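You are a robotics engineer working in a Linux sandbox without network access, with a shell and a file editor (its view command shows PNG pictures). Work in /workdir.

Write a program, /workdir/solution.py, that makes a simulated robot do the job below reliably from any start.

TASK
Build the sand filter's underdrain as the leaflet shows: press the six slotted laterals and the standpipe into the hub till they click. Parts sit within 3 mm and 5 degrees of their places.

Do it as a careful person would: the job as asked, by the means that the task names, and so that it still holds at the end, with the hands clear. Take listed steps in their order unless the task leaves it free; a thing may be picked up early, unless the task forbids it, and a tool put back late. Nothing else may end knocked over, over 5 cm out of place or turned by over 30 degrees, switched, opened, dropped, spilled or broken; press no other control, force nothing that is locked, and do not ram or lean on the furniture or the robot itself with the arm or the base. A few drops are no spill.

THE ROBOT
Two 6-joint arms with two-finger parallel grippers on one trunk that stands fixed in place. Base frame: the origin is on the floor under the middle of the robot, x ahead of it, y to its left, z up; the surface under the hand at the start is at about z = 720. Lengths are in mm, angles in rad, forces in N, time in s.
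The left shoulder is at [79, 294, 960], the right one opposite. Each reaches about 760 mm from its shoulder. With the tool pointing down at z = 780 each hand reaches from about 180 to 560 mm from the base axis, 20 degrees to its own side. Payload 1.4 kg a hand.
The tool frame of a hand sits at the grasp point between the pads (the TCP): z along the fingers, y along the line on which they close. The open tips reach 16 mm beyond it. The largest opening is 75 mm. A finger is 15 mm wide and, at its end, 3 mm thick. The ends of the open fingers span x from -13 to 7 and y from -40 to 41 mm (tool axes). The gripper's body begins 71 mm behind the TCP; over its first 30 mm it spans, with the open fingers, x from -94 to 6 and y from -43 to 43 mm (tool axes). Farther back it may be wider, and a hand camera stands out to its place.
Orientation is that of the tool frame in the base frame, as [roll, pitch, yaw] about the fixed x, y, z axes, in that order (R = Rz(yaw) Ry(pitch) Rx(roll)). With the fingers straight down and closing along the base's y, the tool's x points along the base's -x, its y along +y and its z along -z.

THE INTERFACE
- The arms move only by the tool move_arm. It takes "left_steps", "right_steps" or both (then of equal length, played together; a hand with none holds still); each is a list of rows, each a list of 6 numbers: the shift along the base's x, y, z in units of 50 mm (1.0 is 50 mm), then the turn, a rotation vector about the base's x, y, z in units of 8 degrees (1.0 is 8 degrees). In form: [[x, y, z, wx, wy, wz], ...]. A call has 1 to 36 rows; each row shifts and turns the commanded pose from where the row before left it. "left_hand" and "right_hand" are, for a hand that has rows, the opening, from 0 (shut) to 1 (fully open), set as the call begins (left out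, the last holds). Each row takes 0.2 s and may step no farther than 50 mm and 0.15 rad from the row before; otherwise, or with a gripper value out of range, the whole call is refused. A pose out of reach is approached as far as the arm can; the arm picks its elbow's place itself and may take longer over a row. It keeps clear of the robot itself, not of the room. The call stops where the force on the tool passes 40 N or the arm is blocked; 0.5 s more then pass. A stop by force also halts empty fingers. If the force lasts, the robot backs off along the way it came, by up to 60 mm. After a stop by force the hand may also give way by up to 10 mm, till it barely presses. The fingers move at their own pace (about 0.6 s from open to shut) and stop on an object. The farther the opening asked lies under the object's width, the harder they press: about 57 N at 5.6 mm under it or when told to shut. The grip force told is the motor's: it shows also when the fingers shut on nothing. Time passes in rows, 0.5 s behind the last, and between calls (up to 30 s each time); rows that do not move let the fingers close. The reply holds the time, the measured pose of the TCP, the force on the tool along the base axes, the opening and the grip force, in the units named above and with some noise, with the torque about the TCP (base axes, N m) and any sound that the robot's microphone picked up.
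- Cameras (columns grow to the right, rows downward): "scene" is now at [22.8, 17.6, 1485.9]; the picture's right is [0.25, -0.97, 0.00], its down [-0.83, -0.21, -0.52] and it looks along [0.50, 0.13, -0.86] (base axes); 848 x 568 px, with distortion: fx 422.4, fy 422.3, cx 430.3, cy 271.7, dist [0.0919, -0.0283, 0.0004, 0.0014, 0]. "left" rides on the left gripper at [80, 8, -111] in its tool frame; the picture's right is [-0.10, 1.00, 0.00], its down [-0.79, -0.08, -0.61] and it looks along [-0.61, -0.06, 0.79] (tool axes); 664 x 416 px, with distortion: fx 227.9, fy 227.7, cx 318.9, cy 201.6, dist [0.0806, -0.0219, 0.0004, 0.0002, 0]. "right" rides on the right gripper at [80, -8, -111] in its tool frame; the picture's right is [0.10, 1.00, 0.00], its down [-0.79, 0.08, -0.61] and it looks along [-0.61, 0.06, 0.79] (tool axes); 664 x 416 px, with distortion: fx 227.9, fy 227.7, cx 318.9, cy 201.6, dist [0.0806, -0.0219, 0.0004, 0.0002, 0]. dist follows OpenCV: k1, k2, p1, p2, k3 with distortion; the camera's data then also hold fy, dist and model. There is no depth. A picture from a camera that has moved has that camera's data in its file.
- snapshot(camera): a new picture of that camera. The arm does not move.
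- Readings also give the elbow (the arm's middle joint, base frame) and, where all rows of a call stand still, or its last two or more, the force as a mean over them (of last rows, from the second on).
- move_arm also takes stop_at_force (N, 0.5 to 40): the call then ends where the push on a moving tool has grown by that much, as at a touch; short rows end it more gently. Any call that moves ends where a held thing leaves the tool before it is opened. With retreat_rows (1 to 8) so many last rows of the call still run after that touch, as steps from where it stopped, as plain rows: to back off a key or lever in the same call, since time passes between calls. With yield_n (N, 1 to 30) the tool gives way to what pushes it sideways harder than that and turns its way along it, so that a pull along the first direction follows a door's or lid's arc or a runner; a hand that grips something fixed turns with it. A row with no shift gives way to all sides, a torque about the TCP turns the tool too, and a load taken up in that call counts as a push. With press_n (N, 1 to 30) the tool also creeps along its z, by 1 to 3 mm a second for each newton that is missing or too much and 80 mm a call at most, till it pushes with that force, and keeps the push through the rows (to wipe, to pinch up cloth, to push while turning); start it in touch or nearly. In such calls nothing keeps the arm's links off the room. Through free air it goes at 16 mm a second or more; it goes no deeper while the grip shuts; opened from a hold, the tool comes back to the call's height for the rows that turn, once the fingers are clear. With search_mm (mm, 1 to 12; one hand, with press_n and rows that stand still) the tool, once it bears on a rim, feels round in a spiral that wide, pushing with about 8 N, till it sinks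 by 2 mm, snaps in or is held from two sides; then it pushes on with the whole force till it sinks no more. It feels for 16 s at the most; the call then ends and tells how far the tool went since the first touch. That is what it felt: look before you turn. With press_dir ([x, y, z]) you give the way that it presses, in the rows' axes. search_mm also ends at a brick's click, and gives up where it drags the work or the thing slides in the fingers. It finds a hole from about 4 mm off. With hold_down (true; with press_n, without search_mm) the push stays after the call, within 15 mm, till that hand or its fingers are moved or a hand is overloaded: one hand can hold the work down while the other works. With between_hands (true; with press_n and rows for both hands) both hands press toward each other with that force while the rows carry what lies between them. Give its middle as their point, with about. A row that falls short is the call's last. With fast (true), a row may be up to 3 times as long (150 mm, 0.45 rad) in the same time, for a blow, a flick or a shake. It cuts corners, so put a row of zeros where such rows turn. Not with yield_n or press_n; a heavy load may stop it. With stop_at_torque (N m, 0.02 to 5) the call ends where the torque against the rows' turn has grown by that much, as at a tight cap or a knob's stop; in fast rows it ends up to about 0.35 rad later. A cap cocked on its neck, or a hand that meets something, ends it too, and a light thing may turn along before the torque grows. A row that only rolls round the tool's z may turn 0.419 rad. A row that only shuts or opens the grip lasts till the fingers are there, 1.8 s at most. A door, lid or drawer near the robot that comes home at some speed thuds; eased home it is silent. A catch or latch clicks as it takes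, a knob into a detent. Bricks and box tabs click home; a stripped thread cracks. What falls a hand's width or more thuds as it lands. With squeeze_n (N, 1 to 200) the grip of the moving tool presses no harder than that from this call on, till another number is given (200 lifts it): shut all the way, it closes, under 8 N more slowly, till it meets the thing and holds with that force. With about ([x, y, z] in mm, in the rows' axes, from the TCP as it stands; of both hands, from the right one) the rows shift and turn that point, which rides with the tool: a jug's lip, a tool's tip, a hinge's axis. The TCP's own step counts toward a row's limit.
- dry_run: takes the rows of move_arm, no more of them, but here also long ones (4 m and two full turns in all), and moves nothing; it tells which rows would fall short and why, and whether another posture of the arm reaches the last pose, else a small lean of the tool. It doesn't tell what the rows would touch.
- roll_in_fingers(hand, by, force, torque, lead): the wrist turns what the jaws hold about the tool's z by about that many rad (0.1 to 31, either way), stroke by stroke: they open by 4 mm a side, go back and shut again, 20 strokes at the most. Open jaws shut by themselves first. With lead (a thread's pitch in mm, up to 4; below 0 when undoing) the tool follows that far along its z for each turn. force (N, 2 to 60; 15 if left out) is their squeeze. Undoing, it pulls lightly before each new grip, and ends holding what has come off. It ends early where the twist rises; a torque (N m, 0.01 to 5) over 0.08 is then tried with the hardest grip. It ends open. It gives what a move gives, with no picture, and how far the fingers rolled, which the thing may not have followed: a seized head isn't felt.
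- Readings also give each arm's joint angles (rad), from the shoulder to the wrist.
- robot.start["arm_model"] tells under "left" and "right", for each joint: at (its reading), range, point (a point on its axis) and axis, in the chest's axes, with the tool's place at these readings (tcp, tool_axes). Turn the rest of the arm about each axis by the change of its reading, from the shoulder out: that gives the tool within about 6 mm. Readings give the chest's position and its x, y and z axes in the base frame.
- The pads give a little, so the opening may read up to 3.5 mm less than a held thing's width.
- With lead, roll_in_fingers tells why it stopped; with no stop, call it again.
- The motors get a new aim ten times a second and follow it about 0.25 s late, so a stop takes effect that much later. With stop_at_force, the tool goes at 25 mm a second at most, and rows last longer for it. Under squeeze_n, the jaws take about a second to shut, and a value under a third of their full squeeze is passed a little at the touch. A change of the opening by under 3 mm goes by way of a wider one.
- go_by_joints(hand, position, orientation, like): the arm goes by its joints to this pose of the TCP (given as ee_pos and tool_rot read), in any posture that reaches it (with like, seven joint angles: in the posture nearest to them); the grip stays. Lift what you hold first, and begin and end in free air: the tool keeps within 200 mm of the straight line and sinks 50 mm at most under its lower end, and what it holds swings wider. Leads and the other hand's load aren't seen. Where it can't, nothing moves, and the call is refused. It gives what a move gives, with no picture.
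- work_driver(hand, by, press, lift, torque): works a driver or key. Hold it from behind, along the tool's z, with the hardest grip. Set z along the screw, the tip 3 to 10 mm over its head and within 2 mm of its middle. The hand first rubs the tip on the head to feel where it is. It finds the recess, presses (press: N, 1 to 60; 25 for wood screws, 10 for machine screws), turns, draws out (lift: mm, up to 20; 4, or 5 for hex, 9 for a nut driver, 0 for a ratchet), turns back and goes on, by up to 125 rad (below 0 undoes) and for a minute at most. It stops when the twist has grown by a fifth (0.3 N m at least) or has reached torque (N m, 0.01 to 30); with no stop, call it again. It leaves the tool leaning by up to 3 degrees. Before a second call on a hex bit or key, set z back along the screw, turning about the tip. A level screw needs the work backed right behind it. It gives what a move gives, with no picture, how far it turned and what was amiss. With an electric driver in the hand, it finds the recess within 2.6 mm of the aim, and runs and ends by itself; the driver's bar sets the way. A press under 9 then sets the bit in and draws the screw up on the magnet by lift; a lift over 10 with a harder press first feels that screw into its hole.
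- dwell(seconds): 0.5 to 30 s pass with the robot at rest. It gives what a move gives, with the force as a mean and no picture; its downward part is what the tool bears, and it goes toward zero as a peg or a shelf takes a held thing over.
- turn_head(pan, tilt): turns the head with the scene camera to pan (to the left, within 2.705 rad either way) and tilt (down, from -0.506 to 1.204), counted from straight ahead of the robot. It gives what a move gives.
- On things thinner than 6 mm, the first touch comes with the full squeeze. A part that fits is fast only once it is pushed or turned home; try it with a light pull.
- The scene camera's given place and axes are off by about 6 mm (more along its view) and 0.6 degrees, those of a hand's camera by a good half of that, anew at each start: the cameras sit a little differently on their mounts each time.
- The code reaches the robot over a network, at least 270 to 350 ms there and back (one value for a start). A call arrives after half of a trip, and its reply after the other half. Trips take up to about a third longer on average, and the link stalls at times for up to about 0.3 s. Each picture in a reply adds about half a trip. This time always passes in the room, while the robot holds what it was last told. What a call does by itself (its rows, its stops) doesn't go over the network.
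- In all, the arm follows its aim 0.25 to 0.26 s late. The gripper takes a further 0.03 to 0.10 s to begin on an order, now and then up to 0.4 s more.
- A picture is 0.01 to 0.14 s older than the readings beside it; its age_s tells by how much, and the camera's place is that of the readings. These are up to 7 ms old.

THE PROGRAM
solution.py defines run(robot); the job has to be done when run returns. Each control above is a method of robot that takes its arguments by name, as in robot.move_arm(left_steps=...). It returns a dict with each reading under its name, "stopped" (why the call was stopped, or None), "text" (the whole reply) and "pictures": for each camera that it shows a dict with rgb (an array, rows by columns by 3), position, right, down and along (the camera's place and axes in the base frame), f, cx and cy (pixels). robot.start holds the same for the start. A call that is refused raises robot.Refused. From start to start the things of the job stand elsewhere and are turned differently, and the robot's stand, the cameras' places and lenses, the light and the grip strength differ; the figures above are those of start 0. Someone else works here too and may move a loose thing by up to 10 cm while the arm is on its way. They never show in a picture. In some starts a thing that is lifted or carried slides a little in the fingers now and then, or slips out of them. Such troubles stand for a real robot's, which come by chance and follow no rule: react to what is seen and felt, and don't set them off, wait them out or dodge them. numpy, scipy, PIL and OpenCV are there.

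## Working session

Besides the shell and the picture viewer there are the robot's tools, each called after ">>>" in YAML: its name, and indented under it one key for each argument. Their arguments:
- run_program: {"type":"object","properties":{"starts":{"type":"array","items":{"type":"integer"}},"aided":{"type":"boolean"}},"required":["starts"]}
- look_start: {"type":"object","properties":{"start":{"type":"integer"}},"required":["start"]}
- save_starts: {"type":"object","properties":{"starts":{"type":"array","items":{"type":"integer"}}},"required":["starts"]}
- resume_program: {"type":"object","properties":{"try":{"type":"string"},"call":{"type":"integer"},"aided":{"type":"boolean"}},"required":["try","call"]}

Start 0 reads:
t: 0.0
left_ee_pos: [343.7, 191.3, 949.9]
left_tool_rot: [-3.126, -0.002, 3.131]
left_wrist_force: [0.2, -0.2, 0.0]
left_wrist_torque: [-0.01, -0.01, 0.0]
left_opening: 75.0
left_gripper_force: 0.0
left_joint angles: [0.314, 0.283, 0.0, 1.621, 1.234, 1.555, 0.304]
left_elbow: [148.9, 271.0, 1214.1]
right_ee_pos: [317.9, -88.3, 949.6]
right_tool_rot: [3.131, -0.009, -3.124]
right_wrist_force: [0.1, 0.2, 0.8]
right_wrist_torque: [0.03, -0.01, -0.06]
right_opening: 75.0
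right_gripper_force: 0.1
right_joint angles: [0.607, 0.379, 0.0, 1.494, 1.269, 1.557, 0.588]
right_elbow: [157.0, -233.1, 1204.8]
chest position: [-0.1, -0.1, 959.9]
chest axes: [[1.0, 0.0, 0.0], [0.0, 1.0, 0.0], [0.0, 0.0, 1.0]]
head pan, tilt: [0.25, 1.028]
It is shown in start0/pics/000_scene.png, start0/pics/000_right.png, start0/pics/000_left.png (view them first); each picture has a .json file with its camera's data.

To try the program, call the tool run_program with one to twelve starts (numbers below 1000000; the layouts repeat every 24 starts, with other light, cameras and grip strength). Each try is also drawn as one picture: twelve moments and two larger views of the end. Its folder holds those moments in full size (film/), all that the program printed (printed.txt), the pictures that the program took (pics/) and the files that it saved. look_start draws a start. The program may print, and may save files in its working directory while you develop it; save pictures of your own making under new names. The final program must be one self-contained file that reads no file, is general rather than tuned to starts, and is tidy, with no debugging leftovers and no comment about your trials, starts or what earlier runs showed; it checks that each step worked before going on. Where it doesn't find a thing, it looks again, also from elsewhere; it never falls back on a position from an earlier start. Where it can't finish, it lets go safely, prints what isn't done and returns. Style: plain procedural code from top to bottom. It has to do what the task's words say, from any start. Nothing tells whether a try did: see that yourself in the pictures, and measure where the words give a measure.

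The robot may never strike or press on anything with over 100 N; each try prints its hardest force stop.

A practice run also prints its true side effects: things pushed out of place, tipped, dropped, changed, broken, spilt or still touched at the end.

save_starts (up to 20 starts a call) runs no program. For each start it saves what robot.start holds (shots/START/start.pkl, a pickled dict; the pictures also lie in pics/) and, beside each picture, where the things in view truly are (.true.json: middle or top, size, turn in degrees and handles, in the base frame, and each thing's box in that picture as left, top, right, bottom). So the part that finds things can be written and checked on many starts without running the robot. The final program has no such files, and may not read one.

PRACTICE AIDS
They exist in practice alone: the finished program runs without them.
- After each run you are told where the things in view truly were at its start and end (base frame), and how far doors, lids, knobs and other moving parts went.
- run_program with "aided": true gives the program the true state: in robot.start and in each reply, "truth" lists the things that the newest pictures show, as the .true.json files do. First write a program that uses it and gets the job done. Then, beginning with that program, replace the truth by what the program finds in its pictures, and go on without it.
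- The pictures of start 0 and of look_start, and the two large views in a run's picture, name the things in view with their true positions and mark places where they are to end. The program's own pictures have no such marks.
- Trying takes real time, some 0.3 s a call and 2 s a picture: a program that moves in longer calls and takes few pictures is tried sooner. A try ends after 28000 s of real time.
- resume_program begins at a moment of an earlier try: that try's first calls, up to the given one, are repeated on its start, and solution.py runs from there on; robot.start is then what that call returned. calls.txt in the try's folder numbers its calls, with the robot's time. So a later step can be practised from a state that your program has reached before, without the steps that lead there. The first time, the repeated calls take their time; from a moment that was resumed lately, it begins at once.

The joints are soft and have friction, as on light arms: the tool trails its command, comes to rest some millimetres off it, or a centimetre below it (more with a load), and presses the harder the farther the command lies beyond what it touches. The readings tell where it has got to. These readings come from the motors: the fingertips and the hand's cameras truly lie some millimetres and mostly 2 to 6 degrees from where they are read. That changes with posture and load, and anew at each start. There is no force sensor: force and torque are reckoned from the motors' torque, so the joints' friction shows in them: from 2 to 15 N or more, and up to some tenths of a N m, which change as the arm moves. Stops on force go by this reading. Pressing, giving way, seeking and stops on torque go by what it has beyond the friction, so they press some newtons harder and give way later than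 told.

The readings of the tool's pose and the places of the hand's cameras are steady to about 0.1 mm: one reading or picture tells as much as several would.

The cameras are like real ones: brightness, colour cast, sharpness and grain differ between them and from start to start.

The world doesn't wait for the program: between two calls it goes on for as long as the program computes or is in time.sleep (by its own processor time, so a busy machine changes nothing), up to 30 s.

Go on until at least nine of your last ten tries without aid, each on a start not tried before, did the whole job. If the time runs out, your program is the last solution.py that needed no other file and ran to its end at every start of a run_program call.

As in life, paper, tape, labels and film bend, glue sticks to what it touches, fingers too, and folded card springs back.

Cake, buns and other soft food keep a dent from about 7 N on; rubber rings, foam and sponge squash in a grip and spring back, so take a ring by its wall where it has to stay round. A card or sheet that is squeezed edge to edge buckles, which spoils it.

```bash
cd /workdir && ls -laR . | head -50 && for f in start0/pics/*.json; do echo $f; cat $f; echo; done; nproc; free -g; python3 -c "import cv2, scipy, numpy; print(cv2.__version__, scipy.__version__, numpy.__version__)"
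```

```text
.:
total 16
drwxr-xr-x  4 agent agent 4096 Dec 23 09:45 .
drwxr-xr-x 22 root  root  4096 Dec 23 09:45 ..
drwxr-xr-x  2 agent agent 4096 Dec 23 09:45 pics
drwxr-xr-x  3 agent agent 4096 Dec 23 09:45 start0

./pics:
total 8
drwxr-xr-x 2 agent agent 4096 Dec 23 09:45 .
drwxr-xr-x 4 agent agent 4096 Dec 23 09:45 ..

./start0:
total 12
drwxr-xr-x 3 agent agent 4096 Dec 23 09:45 .
drwxr-xr-x 4 agent agent 4096 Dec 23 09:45 ..
drwxr-xr-x 2 agent agent 4096 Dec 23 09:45 pics

./start0/pics:
total 1392
drwxr-xr-x 2 agent agent   4096 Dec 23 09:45 .
drwxr-xr-x 3 agent agent   4096 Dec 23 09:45 ..
-rw-r--r-- 1 agent agent    273 Jan  1  1970 000_left.json
-rw-r--r-- 1 agent agent 382919 Jan  1  1970 000_left.png
-rw-r--r-- 1 agent agent    274 Jan  1  1970 000_right.json
-rw-r--r-- 1 agent agent 424600 Jan  1  1970 000_right.png
-rw-r--r-- 1 agent agent    271 Jan  1  1970 000_scene.json
-rw-r--r-- 1 agent agent 591622 Jan  1  1970 000_scene.png
start0/pics/000_left.json
{"position": [263.7, 201.8, 1060.3], "right": [0.1076, 0.994, -0.0156], "down": [0.7865, -0.0755, 0.6129], "along": [0.6081, -0.0782, -0.79], "f": 227.9, "cx": 318.9, "cy": 201.6, "fy": 227.7, "dist": [0.0806, -0.0219, 0.0004, 0.0002, 0], "model": "radial", "age_s": 0.035}
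start0/pics/000_right.json
{"position": [238.7, -98.9, 1060.5], "right": [-0.1157, 0.9932, 0.0126], "down": [0.7903, 0.0843, 0.6069], "along": [0.6017, 0.0801, -0.7947], "f": 227.9, "cx": 318.9, "cy": 201.6, "fy": 227.7, "dist": [0.0806, -0.0219, 0.0004, 0.0002, 0], "model": "radial", "age_s": 0.021}
start0/pics/000_scene.json
{"position": [22.8, 17.6, 1485.9], "right": [0.2469, -0.969, 0.0], "down": [-0.8294, -0.2113, -0.5171], "along": [0.5011, 0.1277, -0.8559], "f": 422.4, "cx": 430.3, "cy": 271.7, "fy": 422.3, "dist": [0.0919, -0.0283, 0.0004, 0.0014, 0], "model": "radial", "age_s": 0.044}
2
               total        used        free      shared  buff/cache   available
Mem:               3           0           3           0           0           3
Swap:              0           0           0
4.12.0 1.16.1 2.3.5
```

View /workdir/start0/pics/000_scene.png

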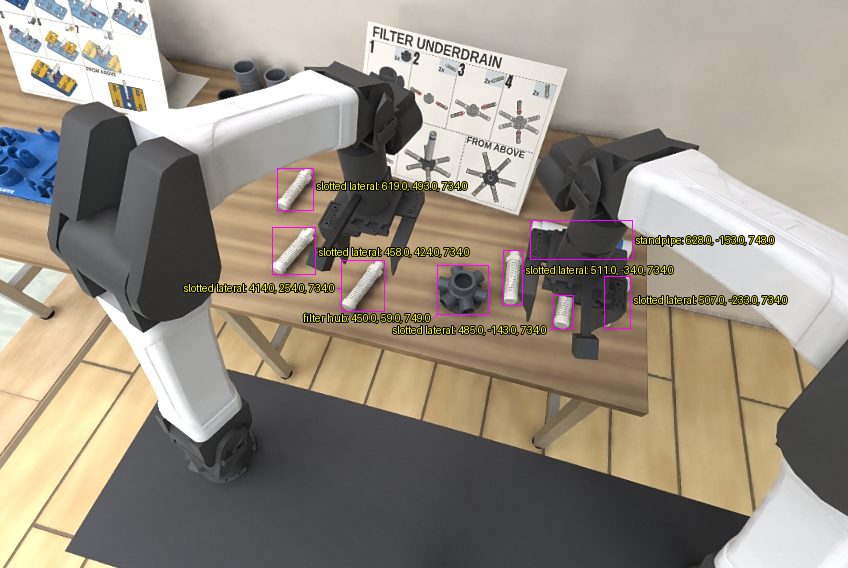

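View /workdir/start0/pics/000_right.png

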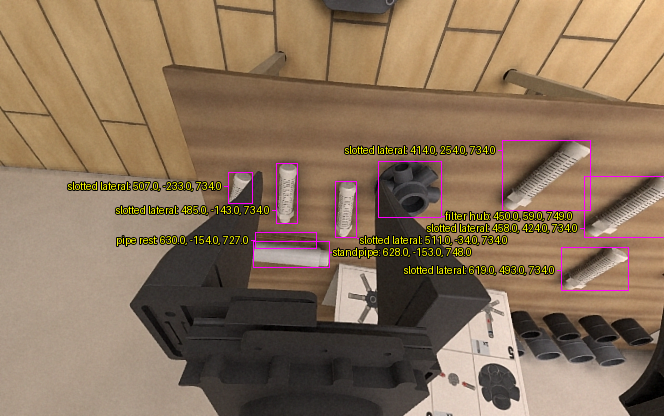

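View /workdir/start0/pics/000_left.png

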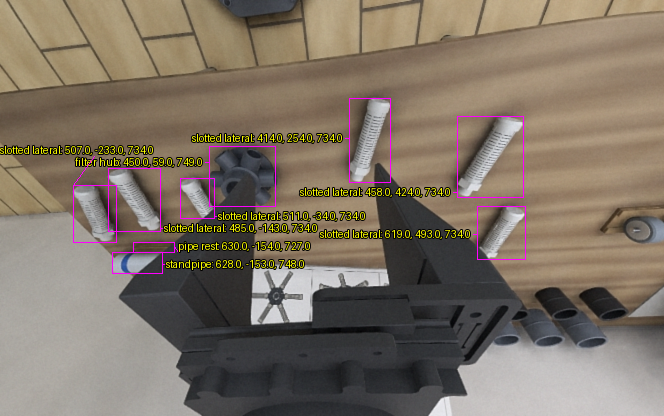

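>>> save_starts:
  starts: [0,1,2,3,4,5,6,7,8,9,10,11]

```text
shots/0: start.pkl, pics/000_scene.true.json, pics/000_right.true.json, pics/000_left.true.json
shots/1: start.pkl, pics/000_scene.true.json, pics/000_right.true.json, pics/000_left.true.json
shots/2: start.pkl, pics/000_scene.true.json, pics/000_right.true.json, pics/000_left.true.json
shots/3: start.pkl, pics/000_scene.true.json, pics/000_right.true.json, pics/000_left.true.json
shots/4: start.pkl, pics/000_scene.true.json, pics/000_right.true.json, pics/000_left.true.json
shots/5: start.pkl, pics/000_scene.true.json, pics/000_right.true.json, pics/000_left.true.json
shots/6: start.pkl, pics/000_scene.true.json, pics/000_right.true.json, pics/000_left.true.json
shots/7: start.pkl, pics/000_scene.true.json, pics/000_right.true.json, pics/000_left.true.json
shots/8: start.pkl, pics/000_scene.true.json, pics/000_right.true.json, pics/000_left.true.json
shots/9: start.pkl, pics/000_scene.true.json, pics/000_right.true.json, pics/000_left.true.json
shots/10: start.pkl, pics/000_scene.true.json, pics/000_right.true.json, pics/000_left.true.json
shots/11: start.pkl, pics/000_scene.true.json, pics/000_right.true.json, pics/000_left.true.json
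```

>>> save_starts:
  starts: [12,13,14,15,16,17,18,19,20,21,22,23]

```text
shots/12: start.pkl, pics/000_scene.true.json, pics/000_right.true.json, pics/000_left.true.json
shots/13: start.pkl, pics/000_scene.true.json, pics/000_right.true.json, pics/000_left.true.json
shots/14: start.pkl, pics/000_scene.true.json, pics/000_right.true.json, pics/000_left.true.json
shots/15: start.pkl, pics/000_scene.true.json, pics/000_right.true.json, pics/000_left.true.json
shots/16: start.pkl, pics/000_scene.true.json, pics/000_right.true.json, pics/000_left.true.json
shots/17: start.pkl, pics/000_scene.true.json, pics/000_right.true.json, pics/000_left.true.json
shots/18: start.pkl, pics/000_scene.true.json, pics/000_right.true.json, pics/000_left.true.json
shots/19: start.pkl, pics/000_scene.true.json, pics/000_right.true.json, pics/000_left.true.json
shots/20: start.pkl, pics/000_scene.true.json, pics/000_right.true.json, pics/000_left.true.json
shots/21: start.pkl, pics/000_scene.true.json, pics/000_right.true.json, pics/000_left.true.json
shots/22: start.pkl, pics/000_scene.true.json, pics/000_right.true.json, pics/000_left.true.json
shots/23: start.pkl, pics/000_scene.true.json, pics/000_right.true.json, pics/000_left.true.json
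```

```bash
cd /workdir && ls -R shots/0; cat shots/0/pics/000_scene.true.json; echo; python3 -c "
import pickle
s=pickle.load(open('shots/0/start.pkl','rb'))
for k,v in s.items():
    if k=='pictures':
        for c,p in v.items(): print(c,{a:(b if a!='rgb' else b.shape) for a,b in p.items()})
    else: print(k,repr(v))
"
```

```text
shots/0:
pics
start.pkl

shots/0/pics:
000_left.json
000_left.png
000_left.true.json
000_right.json
000_right.png
000_right.true.json
000_scene.json
000_scene.png
000_scene.true.json
{"time_s": 0.0, "things": [{"name": "filter hub", "centre": [450.0, 59.0, 749.0], "size": [90.0, 89.0, 58.0], "yaw": 86.0, "tilt": 0, "foot_top_z": [720.0, 778.0], "box": [437, 265, 488, 314]}, {"name": "slotted lateral", "centre": [619.0, 493.0, 734.0], "size": [32.0, 28.0, 120.0], "yaw": -97.0, "tilt": 90, "foot_top_z": [720.0, 748.0], "box": [277, 168, 313, 210]}, {"name": "slotted lateral", "centre": [458.0, 424.0, 734.0], "size": [32.0, 28.0, 120.0], "yaw": -104.0, "tilt": 90, "foot_top_z": [720.0, 748.0], "box": [272, 227, 315, 274]}, {"name": "slotted lateral", "centre": [414.0, 254.0, 734.0], "size": [32.0, 28.0, 120.0], "yaw": -105.0, "tilt": 90, "foot_top_z": [720.0, 748.0], "box": [341, 260, 384, 311]}, {"name": "slotted lateral", "centre": [511.0, -34.0, 734.0], "size": [32.0, 28.0, 120.0], "yaw": -86.0, "tilt": 90, "foot_top_z": [720.0, 748.0], "box": [503, 250, 522, 305]}, {"name": "slotted lateral", "centre": [485.0, -143.0, 734.0], "size": [32.0, 28.0, 120.0], "yaw": -94.0, "tilt": 90, "foot_top_z": [720.0, 748.0], "box": [553, 295, 573, 329]}, {"name": "slotted lateral", "centre": [507.0, -233.0, 734.0], "size": [32.0, 28.0, 120.0], "yaw": -109.0, "tilt": 90, "foot_top_z": [720.0, 748.0], "box": [604, 276, 630, 328]}, {"name": "standpipe", "centre":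 [628.0, -153.0, 748.0], "size": [40.0, 40.0, 199.0], "yaw": -3.0, "tilt": 90, "foot_top_z": [726.0, 770.0], "box": [530, 220, 632, 259]}, {"name": "pipe rest", "centre": [630.0, -154.0, 727.0], "size": [140.0, 60.0, 14.0], "yaw": -93.0, "tilt": 0, "foot_top_z": [720.0, 734.0]}]}
stopped None
text 't: 0.0\nleft_ee_pos: [343.7, 191.3, 949.9]\nleft_tool_rot: [-3.126, -0.002, 3.131]\nleft_wrist_force: [0.2, -0.2, 0.0]\nleft_wrist_torque: [-0.01, -0.01, 0.0]\nleft_opening: 75.0\nleft_gripper_force: 0.0\nleft_joint angles: [0.314, 0.283, 0.0, 1.621, 1.234, 1.555, 0.304]\nleft_elbow: [148.9, 271.0, 1214.1]\nright_ee_pos: [317.9, -88.3, 949.6]\nright_tool_rot: [3.131, -0.009, -3.124]\nright_wrist_force: [0.1, 0.2, 0.8]\nright_wrist_torque: [0.03, -0.01, -0.06]\nright_opening: 75.0\nright_gripper_force: 0.1\nright_joint angles: [0.607, 0.379, 0.0, 1.494, 1.269, 1.557, 0.588]\nright_elbow: [157.0, -233.1, 1204.8]\nchest position: [-0.1, -0.1, 959.9]\nchest axes: [[1.0, 0.0, 0.0], [0.0, 1.0, 0.0], [0.0, 0.0, 1.0]]\nhead pan, tilt: [0.25, 1.028]'
t 0.0
left_ee_pos [343.7, 191.3, 949.9]
left_tool_rot [-3.126, -0.002, 3.131]
left_wrist_force [0.2, -0.2, 0.0]
left_wrist_torque [-0.01, -0.01, 0.0]
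left_opening 75.0
left_gripper_force 0.0
left_joint angles [0.314, 0.283, 0.0, 1.621, 1.234, 1.555, 0.304]
left_elbow [148.9, 271.0, 1214.1]
right_ee_pos [317.9, -88.3, 949.6]
right_tool_rot [3.131, -0.009, -3.124]
right_wrist_force [0.1, 0.2, 0.8]
right_wrist_torque [0.03, -0.01, -0.06]
right_opening 75.0
right_gripper_force 0.1
right_joint angles [0.607, 0.379, 0.0, 1.494, 1.269, 1.557, 0.588]
right_elbow [157.0, -233.1, 1204.8]
chest position [-0.1, -0.1, 959.9]
chest axes [[1.0, 0.0, 0.0], [0.0, 1.0, 0.0], [0.0, 0.0, 1.0]]
head pan, tilt [0.25, 1.028]
scene {'position': array([  22.8,   17.6, 1485.9]), 'right': array([ 0.2469, -0.969 ,  0.    ]), 'down': array([-0.8294, -0.2113, -0.5171]), 'along': array([ 0.5011,  0.1277, -0.8559]), 'f': 422.4, 'cx': 430.3, 'cy': 271.7, 'fy': 422.3, 'dist': array([ 0.0919, -0.0283,  0.0004,  0.0014,  0.    ]), 'model': 'radial', 'age_s': 0.044, 'rgb': (568, 848, 3)}
right {'position': array([ 238.7,  -98.9, 1060.5]), 'right': array([-0.1157,  0.9932,  0.0126]), 'down': array([0.7903, 0.0843, 0.6069]), 'along': array([ 0.6017,  0.0801, -0.7947]), 'f': 227.9, 'cx': 318.9, 'cy': 201.6, 'fy': 227.7, 'dist': array([ 0.0806, -0.0219,  0.0004,  0.0002,  0.    ]), 'model': 'radial', 'age_s': 0.021, 'rgb': (416, 664, 3)}
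left {'position': array([ 263.7,  201.8, 1060.3]), 'right': array([ 0.1076,  0.994 , -0.0156]), 'down': array([ 0.7865, -0.0755,  0.6129]), 'along': array([ 0.6081, -0.0782, -0.79  ]), 'f': 227.9, 'cx': 318.9, 'cy': 201.6, 'fy': 227.7, 'dist': array([ 0.0806, -0.0219,  0.0004,  0.0002,  0.    ]), 'model': 'radial', 'age_s': 0.035, 'rgb': (416, 664, 3)}
arm_model {'left': {'at': [0.31364, 0.28222, 0.0, 1.62124, 1.2343, 1.55474, 0.30316], 'range': [[-2.58309, 3.01942], [-1.53589, 2.05949], [0.0, 0.0], [0.03491, 3.05433], [-1.53589, 1.53589], [0.03491, 3.10669], [-2.05949, 2.05949]], 'point': [[60.0, 300.0, -40.9], [79.0, 293.8, 0.0], [79.0, 293.8, 0.0], [149.0, 271.1, 253.6], [387.9, 193.6, 230.3], [425.7, 181.4, 156.4], [388.1, 193.0, 121.0]], 'axis': [[0.0, 0.0, -1.0], [0.3085, 0.9512, 0.0], [0.0, 0.0, 0.0], [0.3085, 0.9512, 0.0], [0.3085, 0.9512, 0.0], [0.9512, -0.3085, 0.004], [0.0012, 0.0165, 0.9999]], 'slides': [False, False, False, False, False, False, False], 'tcp': [344.0, 191.3, -10.0], 'tool_axes': [[-0.9999, 0.0104, 0.001], [0.0104, 0.9998, -0.0165], [-0.0012, -0.0165, -0.9999]]}, 'right': {'at': [0.60668, 0.37891, 0.0, 1.49435, 1.26885, 1.55683, 0.58905], 'range': [[-2.58309, 3.01942], [-1.53589, 2.05949], [0.0, 0.0], [0.03491, 3.05433], [-1.53589, 1.53589], [0.03491, 3.10669], [-2.05949, 2.05949]], 'point': [[60.0, -300.0, -40.9], [76.4, -288.6, 0.0], [76.4, -288.6, 0.0], [156.7, -232.9, 245.3], [363.5, -89.4, 229.6], [395.9, -66.9, 155.5], [363.2, -89.0, 120.3]], 'axis': [[0.0, 0.0, 1.0], [-0.5701, 0.8216, 0.0], [0.0, 0.0, 0.0], [-0.5701, 0.8216, 0.0], [-0.5701, 0.8216, 0.0], [-0.8216, -0.5701, 0.0005], [-0.0083, 0.0112, -0.9999]], 'slides': [False, False, False, False, False, False, False], 'tcp': [318.1, -88.3, -10.4], 'tool_axes': [[-0.9998, -0.0177, 0.0081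], [-0.0176, 0.9998, 0.0113], [-0.0083, 0.0112, -0.9999]]}}
```

```bash
cd /workdir && python3 -c "
import json,pickle
for i in range(24):
    th={}
    for c in ['scene','left','right']:
        t=json.load(open(f'shots/{i}/pics/000_{c}.true.json'))
        for x in t['things']: th[(x['name'],tuple(x['centre']))]=x
    s=pickle.load(open(f'shots/{i}/start.pkl','rb'))
    print(i,s['left_ee_pos'],s['right_ee_pos'],s['head pan, tilt'],s['chest position'])
    for k,x in th.items(): print('    ',x['name'],x['centre'],x['size'],x['yaw'],x['tilt'],x['foot_top_z'])
" | head -130
```

```text
0 [343.7, 191.3, 949.9] [317.9, -88.3, 949.6] [0.25, 1.028] [-0.1, -0.1, 959.9]
     filter hub [450.0, 59.0, 749.0] [90.0, 89.0, 58.0] 86.0 0 [720.0, 778.0]
     slotted lateral [619.0, 493.0, 734.0] [32.0, 28.0, 120.0] -97.0 90 [720.0, 748.0]
     slotted lateral [458.0, 424.0, 734.0] [32.0, 28.0, 120.0] -104.0 90 [720.0, 748.0]
     slotted lateral [414.0, 254.0, 734.0] [32.0, 28.0, 120.0] -105.0 90 [720.0, 748.0]
     slotted lateral [511.0, -34.0, 734.0] [32.0, 28.0, 120.0] -86.0 90 [720.0, 748.0]
     slotted lateral [485.0, -143.0, 734.0] [32.0, 28.0, 120.0] -94.0 90 [720.0, 748.0]
     slotted lateral [507.0, -233.0, 734.0] [32.0, 28.0, 120.0] -109.0 90 [720.0, 748.0]
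     standpipe [628.0, -153.0, 748.0] [40.0, 40.0, 199.0] -3.0 90 [726.0, 770.0]
     pipe rest [630.0, -154.0, 727.0] [140.0, 60.0, 14.0] -93.0 0 [720.0, 734.0]
1 [272.4, 22.5, 978.7] [216.3, -506.7, 1004.6] [-0.154, 1.052] [-0.1, -0.1, 960.0]
     filter hub [445.0, -74.0, 749.0] [90.0, 89.0, 58.0] -26.0 0 [720.0, 778.0]
     slotted lateral [462.0, 334.0, 734.0] [32.0, 28.0, 120.0] -68.0 90 [720.0, 748.0]
     slotted lateral [401.0, 235.0, 734.0] [32.0, 28.0, 120.0] -86.0 90 [720.0, 748.0]
     slotted lateral [490.0, 68.0, 734.0] [32.0, 28.0, 120.0] -53.0 90 [720.0, 748.0]
     slotted lateral [482.0, -204.0, 734.0] [32.0, 28.0, 120.0] -62.0 90 [720.0, 748.0]
     slotted lateral [482.0, -336.0, 734.0] [32.0, 28.0, 120.0] -102.0 90 [720.0, 748.0]
     slotted lateral [464.0, -443.0, 734.0] [32.0, 28.0, 120.0] -71.0 90 [720.0, 748.0]
     standpipe [641.0, -351.0, 748.0] [40.0, 40.0, 199.0] 15.0 90 [726.0, 770.0]
2 [324.6, 222.1, 948.0] [314.9, -100.0, 949.7] [0.229, 1.031] [0.1, -0.1, 960.1]
     filter hub [420.0, 34.0, 749.0] [90.0, 89.0, 58.0] 72.0 0 [720.0, 778.0]
     slotted lateral [451.0, 537.0, 734.0] [32.0, 28.0, 120.0] -77.0 90 [720.0, 748.0]
     slotted lateral [603.0, 410.0, 734.0] [32.0, 28.0, 120.0] -90.0 90 [720.0, 748.0]
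     slotted lateral [414.0, 343.0, 734.0] [32.0, 28.0, 120.0] -72.0 90 [720.0, 748.0]
     slotted lateral [586.0, -5.0, 734.0] [32.0, 28.0, 120.0] -90.0 90 [720.0, 748.0]
     slotted lateral [473.0, -90.0, 734.0] [32.0, 28.0, 120.0] -103.0 90 [720.0, 748.0]
     slotted lateral [439.0, -219.0, 734.0] [32.0, 28.0, 120.0] -73.0 90 [720.0, 748.0]
     standpipe [659.0, -161.0, 748.0] [40.0, 40.0, 199.0] 22.0 90 [726.0, 770.0]
     pipe rest [660.0, -161.0, 727.0] [140.0, 60.0, 14.0] -68.0 0 [720.0, 734.0]
3 [360.4, 475.1, 950.8] [365.8, -283.0, 949.3] [-0.257, 1.201] [0.1, 0.0, 959.9]
     filter hub [523.0, 40.0, 749.0] [90.0, 89.0, 58.0] 162.0 0 [720.0, 778.0]
     slotted lateral [401.0, 335.0, 734.0] [32.0, 28.0, 120.0] -124.0 90 [720.0, 748.0]
     slotted lateral [323.0, 222.0, 734.0] [32.0, 28.0, 120.0] -90.0 90 [720.0, 748.0]
     slotted lateral [375.0, 148.0, 734.0] [32.0, 28.0, 120.0] -91.0 90 [720.0, 748.0]
     slotted lateral [404.0, -248.0, 734.0] [32.0, 28.0, 120.0] -111.0 90 [720.0, 748.0]
     slotted lateral [361.0, -334.0, 734.0] [32.0, 28.0, 120.0] -81.0 90 [720.0, 748.0]
     slotted lateral [331.0, -424.0, 734.0] [32.0, 28.0, 120.0] -71.0 90 [720.0, 748.0]
     standpipe [536.0, -358.0, 748.0] [40.0, 40.0, 199.0] -2.0 90 [726.0, 770.0]
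     hose cuff [385.0, 560.0, 748.0] [46.0, 46.0, 56.0] -90.0 0 [720.0, 776.0]
     vacuum head wheel [506.0, 500.0, 748.0] [38.0, 44.0, 44.0] -90.0 3 [725.0, 771.0]
     hinge pin [283.0, 576.0, 730.0] [59.0, 20.0, 21.0] -90.0 18 [717.0, 743.0]
     vacuum head wheel [504.0, 560.0, 748.0] [38.0, 44.0, 44.0] -90.0 3 [725.0, 771.0]
     vacuum head wheel [506.0, 620.0, 748.0] [38.0, 44.0, 44.0] -90.0 3 [725.0, 771.0]
     pipe rest [538.0, -358.0, 727.0] [140.0, 60.0, 14.0] -92.0 0 [720.0, 734.0]
     wheel rest [505.0, 590.0, 725.0] [240.0, 52.0, 10.0] -90.0 0 [720.0, 730.0]
     vacuum head wheel [506.0, 680.0, 748.0] [38.0, 44.0, 44.0] -90.0 3 [725.0, 771.0]
4 [334.7, 211.2, 948.3] [287.5, -426.7, 997.4] [0.283, 1.127] [-0.2, 0.0, 959.9]
     filter hub [458.0, 189.0, 749.0] [90.0, 89.0, 58.0] 104.0 0 [720.0, 778.0]
     slotted lateral [556.0, 476.0, 734.0] [32.0, 28.0, 120.0] -101.0 90 [720.0, 748.0]
     slotted lateral [582.0, 368.0, 734.0] [32.0, 28.0, 120.0] -85.0 90 [720.0, 748.0]
     slotted lateral [589.0, 249.0, 734.0] [32.0, 28.0, 120.0] -114.0 90 [720.0, 748.0]
     slotted lateral [592.0, -43.0, 734.0] [32.0, 28.0, 120.0] -107.0 90 [720.0, 748.0]
     slotted lateral [522.0, -182.0, 734.0] [32.0, 28.0, 120.0] -110.0 90 [720.0, 748.0]
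     slotted lateral [514.0, -270.0, 734.0] [32.0, 28.0, 120.0] -91.0 90 [720.0, 748.0]
     standpipe [744.0, -179.0, 748.0] [40.0, 40.0, 199.0] 19.0 90 [726.0, 770.0]
5 [331.1, 215.4, 948.1] [357.0, -476.1, 950.1] [0.346, 1.035] [0.2, 0.1, 960.0]
     filter hub [431.0, 123.0, 749.0] [90.0, 89.0, 58.0] 7.0 0 [720.0, 778.0]
     slotted lateral [558.0, 482.0, 734.0] [32.0, 28.0, 120.0] -97.0 90 [720.0, 748.0]
     slotted lateral [538.0, 385.0, 734.0] [32.0, 28.0, 120.0] -82.0 90 [720.0, 748.0]
     slotted lateral [355.0, 223.0, 734.0] [32.0, 28.0, 120.0] -106.0 90 [720.0, 748.0]
     slotted lateral [362.0, 4.0, 734.0] [32.0, 28.0, 120.0] -120.0 90 [720.0, 748.0]
     slotted lateral [492.0, -151.0, 734.0] [32.0, 28.0, 120.0] -117.0 90 [720.0, 748.0]
     slotted lateral [386.0, -285.0, 734.0] [32.0, 28.0, 120.0] -115.0 90 [720.0, 748.0]
     standpipe [615.0, -160.0, 748.0] [40.0, 40.0, 199.0] -10.0 90 [726.0, 770.0]
6 [257.1, 473.9, 1010.4] [269.2, -453.9, 983.2] [-0.229, 1.134] [-0.1, 0.1, 960.0]
     filter hub [551.0, 118.0, 749.0] [90.0, 89.0, 58.0] -4.0 0 [720.0, 778.0]
     slotted lateral [682.0, 424.0, 734.0] [32.0, 28.0, 120.0] -67.0 90 [720.0, 748.0]
     slotted lateral [557.0, 317.0, 734.0] [32.0, 28.0, 120.0] -87.0 90 [720.0, 748.0]
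     slotted lateral [524.0, 244.0, 734.0] [32.0, 28.0, 120.0] -75.0 90 [720.0, 748.0]
     slotted lateral [501.0, -123.0, 734.0] [32.0, 28.0, 120.0] -62.0 90 [720.0, 748.0]
     slotted lateral [508.0, -221.0, 734.0] [32.0, 28.0, 120.0] -74.0 90 [720.0, 748.0]
     slotted lateral [614.0, -313.0, 734.0] [32.0, 28.0, 120.0] -113.0 90 [720.0, 748.0]
     standpipe [766.0, -239.0, 748.0] [40.0, 40.0, 199.0] -11.0 90 [726.0, 770.0]
     hinge pin [433.0, 676.0, 730.0] [59.0, 20.0, 21.0] -90.0 18 [717.0, 743.0]
     hose cuff [535.0, 660.0, 748.0] [46.0, 46.0, 56.0] -90.0 0 [720.0, 776.0]
7 [364.1, 208.1, 949.4] [313.4, -107.8, 949.5] [0.084, 1.021] [-0.1, 0.1, 960.0]
     filter hub [423.0, 89.0, 749.0] [90.0, 89.0, 58.0] 66.0 0 [720.0, 778.0]
     slotted lateral [523.0, 494.0, 734.0] [32.0, 28.0, 120.0] -73.0 90 [720.0, 748.0]
     slotted lateral [397.0, 373.0, 734.0] [32.0, 28.0, 120.0] -85.0 90 [720.0, 748.0]
     slotted lateral [439.0, 218.0, 734.0] [32.0, 28.0, 120.0] -90.0 90 [720.0, 748.0]
     slotted lateral [442.0, -92.0, 734.0] [32.0, 28.0, 120.0] -82.0 90 [720.0, 748.0]
     slotted lateral [401.0, -161.0, 734.0] [32.0, 28.0, 120.0] -91.0 90 [720.0, 748.0]
     slotted lateral [545.0, -280.0, 734.0] [32.0, 28.0, 120.0] -98.0 90 [720.0, 748.0]
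     standpipe [638.0, -79.0, 748.0] [40.0, 40.0, 199.0] 0.0 90 [726.0, 770.0]
     pipe rest [640.0, -80.0, 727.0] [140.0, 60.0, 14.0] -90.0 0 [720.0, 734.0]
8 [371.9, 237.3, 948.4] [265.3, -48.3, 950.1] [0.056, 1.124] [-0.1, -0.0, 960.1]
     filter hub [533.0, 198.0, 749.0] [90.0, 89.0, 58.0] -74.0 0 [720.0, 778.0]
     slotted lateral [410.0, 452.0, 734.0] [32.0, 28.0, 120.0] -86.0 90 [720.0, 748.0]
     slotted lateral [531.0, 388.0, 734.0] [32.0, 28.0, 120.0] -80.0 90 [720.0, 748.0]
     slotted lateral [430.0, 308.0, 734.0] [32.0, 28.0, 120.0] -96.0 90 [720.0, 748.0]
     slotted lateral [364.0, -12.0, 734.0] [32.0, 28.0, 120.0] -76.0 90 [720.0, 748.0]
     slotted lateral [528.0, -57.0, 734.0] [32.0, 28.0, 120.0] -54.0 90 [720.0, 748.0]
     slotted lateral [466.0, -185.0, 734.0] [32.0, 28.0, 120.0] -81.0 90 [720.0, 748.0]
     standpipe [651.0, -140.0, 748.0] [40.0, 40.0, 199.0] -9.0 90 [726.0, 770.0]
9 [329.9, 301.5, 947.8] [269.4, -31.5, 984.0] [0.218, 1.079] [0.1, 0.1, 960.0]
     filter hub [479.0, 235.0, 749.0] [90.0, 89.0, 58.0] 95.0 0 [720.0, 778.0]
     slotted lateral [470.0, 521.0, 734.0] [32.0, 28.0, 120.0] -93.0 90 [720.0, 748.0]
     slotted lateral [343.0, 435.0, 734.0] [32.0, 28.0, 120.0] -104.0 90 [720.0, 748.0]
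     slotted lateral [515.0, 368.0, 734.0] [32.0, 28.0, 120.0] -115.0 90 [720.0, 748.0]
     slotted lateral [493.0, 41.0, 734.0] [32.0, 28.0, 120.0] -58.0 90 [720.0, 748.0]
     slotted lateral [395.0, -84.0, 734.0] [32.0, 28.0, 120.0] -55.0 90 [720.0, 748.0]
     slotted lateral [353.0, -190.0, 734.0] [32.0, 28.0, 120.0] -104.0 90 [720.0, 748.0]
     standpipe [561.0, -139.0, 748.0] [40.0, 40.0, 199.0] -23.0 90 [726.0, 770.0]
     pipe rest [562.0, -140.0, 727.0] [140.0, 60.0, 14.0] -113.0 0 [720.0, 734.0]
10 [326.6, 520.3, 949.9] [347.1, -186.2, 949.3] [-0.089, 0.878] [0.1, 0.1, 960.1]
     filter hub [493.0, -20.0, 749.0] [90.0, 89.0, 58.0] -163.0 0 [720.0, 778.0]
     slotted lateral [537.0, 485.0, 734.0] [32.0, 28.0, 120.0] -95.0 90 [720.0, 748.0]
     slotted lateral [521.0, 387.0, 734.0] [32.0, 28.0, 120.0] -91.0 90 [720.0, 748.0]
     slotted lateral [490.0, 193.0, 734.0] [32.0, 28.0, 120.0] -96.0 90 [720.0, 748.0]
     slotted lateral [453.0, -120.0, 734.0] [32.0, 28.0, 120.0] -87.0 90 [720.0, 748.0]
     slotted lateral [450.0, -181.0, 734.0] [32.0, 28.0, 120.0] -86.0 90 [720.0, 748.0]
     slotted lateral [502.0, -255.0, 734.0] [32.0, 28.0, 120.0] -109.0 90 [720.0, 748.0]
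     standpipe [652.0, -196.0, 748.0] [40.0, 40.0, 199.0] -28.0 90 [726.0, 770.0]
     hinge pin [333.0, 726.0, 730.0] [59.0, 20.0, 21.0] -90.0 18 [717.0, 743.0]
     hose cuff [435.0, 710.0, 748.0] [46.0, 46.0, 56.0] -90.0 0 [720.0, 776.0]
     vacuum head wheel [556.0, 650.0, 748.0] [38.0, 44.0, 44.0] -90.0 3 [725.0, 771.0]
     vacuum head wheel [554.0, 710.0, 748.0] [38.0, 44.0, 44.0] -90.0 3 [725.0, 771.0]
     pipe rest [653.0, -197.0, 727.0] [140.0, 60.0, 14.0] -117.0 0 [720.0, 734.0]
     wheel rest [555.0, 740.0, 725.0] [240.0, 52.0, 10.0] -90.0 0 [720.0, 730.0]
     vacuum head wheel [556.0, 770.0, 748.0] [38.0, 44.0, 44.0] -90.0 3 [725.0, 771.0]
     vacuum head wheel [556.0, 830.0, 748.0] [38.0, 44.0, 44.0] -90.0 3 [725.0, 771.0]
11 [305.9, 129.3, 949.6] [301.5, -138.8, 1010.1] [-0.073, 1.028] [-0.1, -0.0, 960.2]
     filter hub [515.0, 123.0, 749.0] [90.0, 89.0, 58.0] 6.0 0 [720.0, 778.0]
     slotted lateral [555.0, 379.0, 734.0] [32.0, 28.0, 120.0] -81.0 90 [720.0, 748.0]
     slotted lateral [388.0, 298.0, 734.0] [32.0, 28.0, 120.0] -95.0 90 [720.0, 748.0]
     slotted lateral [384.0, 142.0, 734.0] [32.0, 28.0, 120.0] -106.0 90 [720.0, 748.0]
     slotted lateral [461.0, -189.0, 734.0] [32.0, 28.0, 120.0] -76.0 90 [720.0, 748.0]
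     slotted lateral [487.0, -275.0, 734.0] [32.0, 28.0, 120.0] -86.0 90 [720.0, 748.0]
     slotted lateral [547.0, -392.0, 734.0] [32.0, 28.0, 120.0] -69.0 90 [720.0, 748.0]
     standpipe [606.0, -203.0, 748.0] [40.0, 40.0, 199.0] 11.0 90 [726.0, 770.0]Exception ignored on flushing sys.stdout:
BrokenPipeError: [Errno 32] Broken pipe
```

```bash
cd /workdir && python3 -c "
from PIL import Image
for k in range(2):
    W=Image.new('RGB',(3*636,4*426))
    for j in range(12):
        i=k*12+j
        im=Image.open(f'shots/{i}/pics/000_scene.png').resize((636,426),Image.LANCZOS)
        W.paste(im,((j%3)*636,(j//3)*426))
    W.save(f'/tmp/m{k}.png')
"
```

```text
(no output)
```

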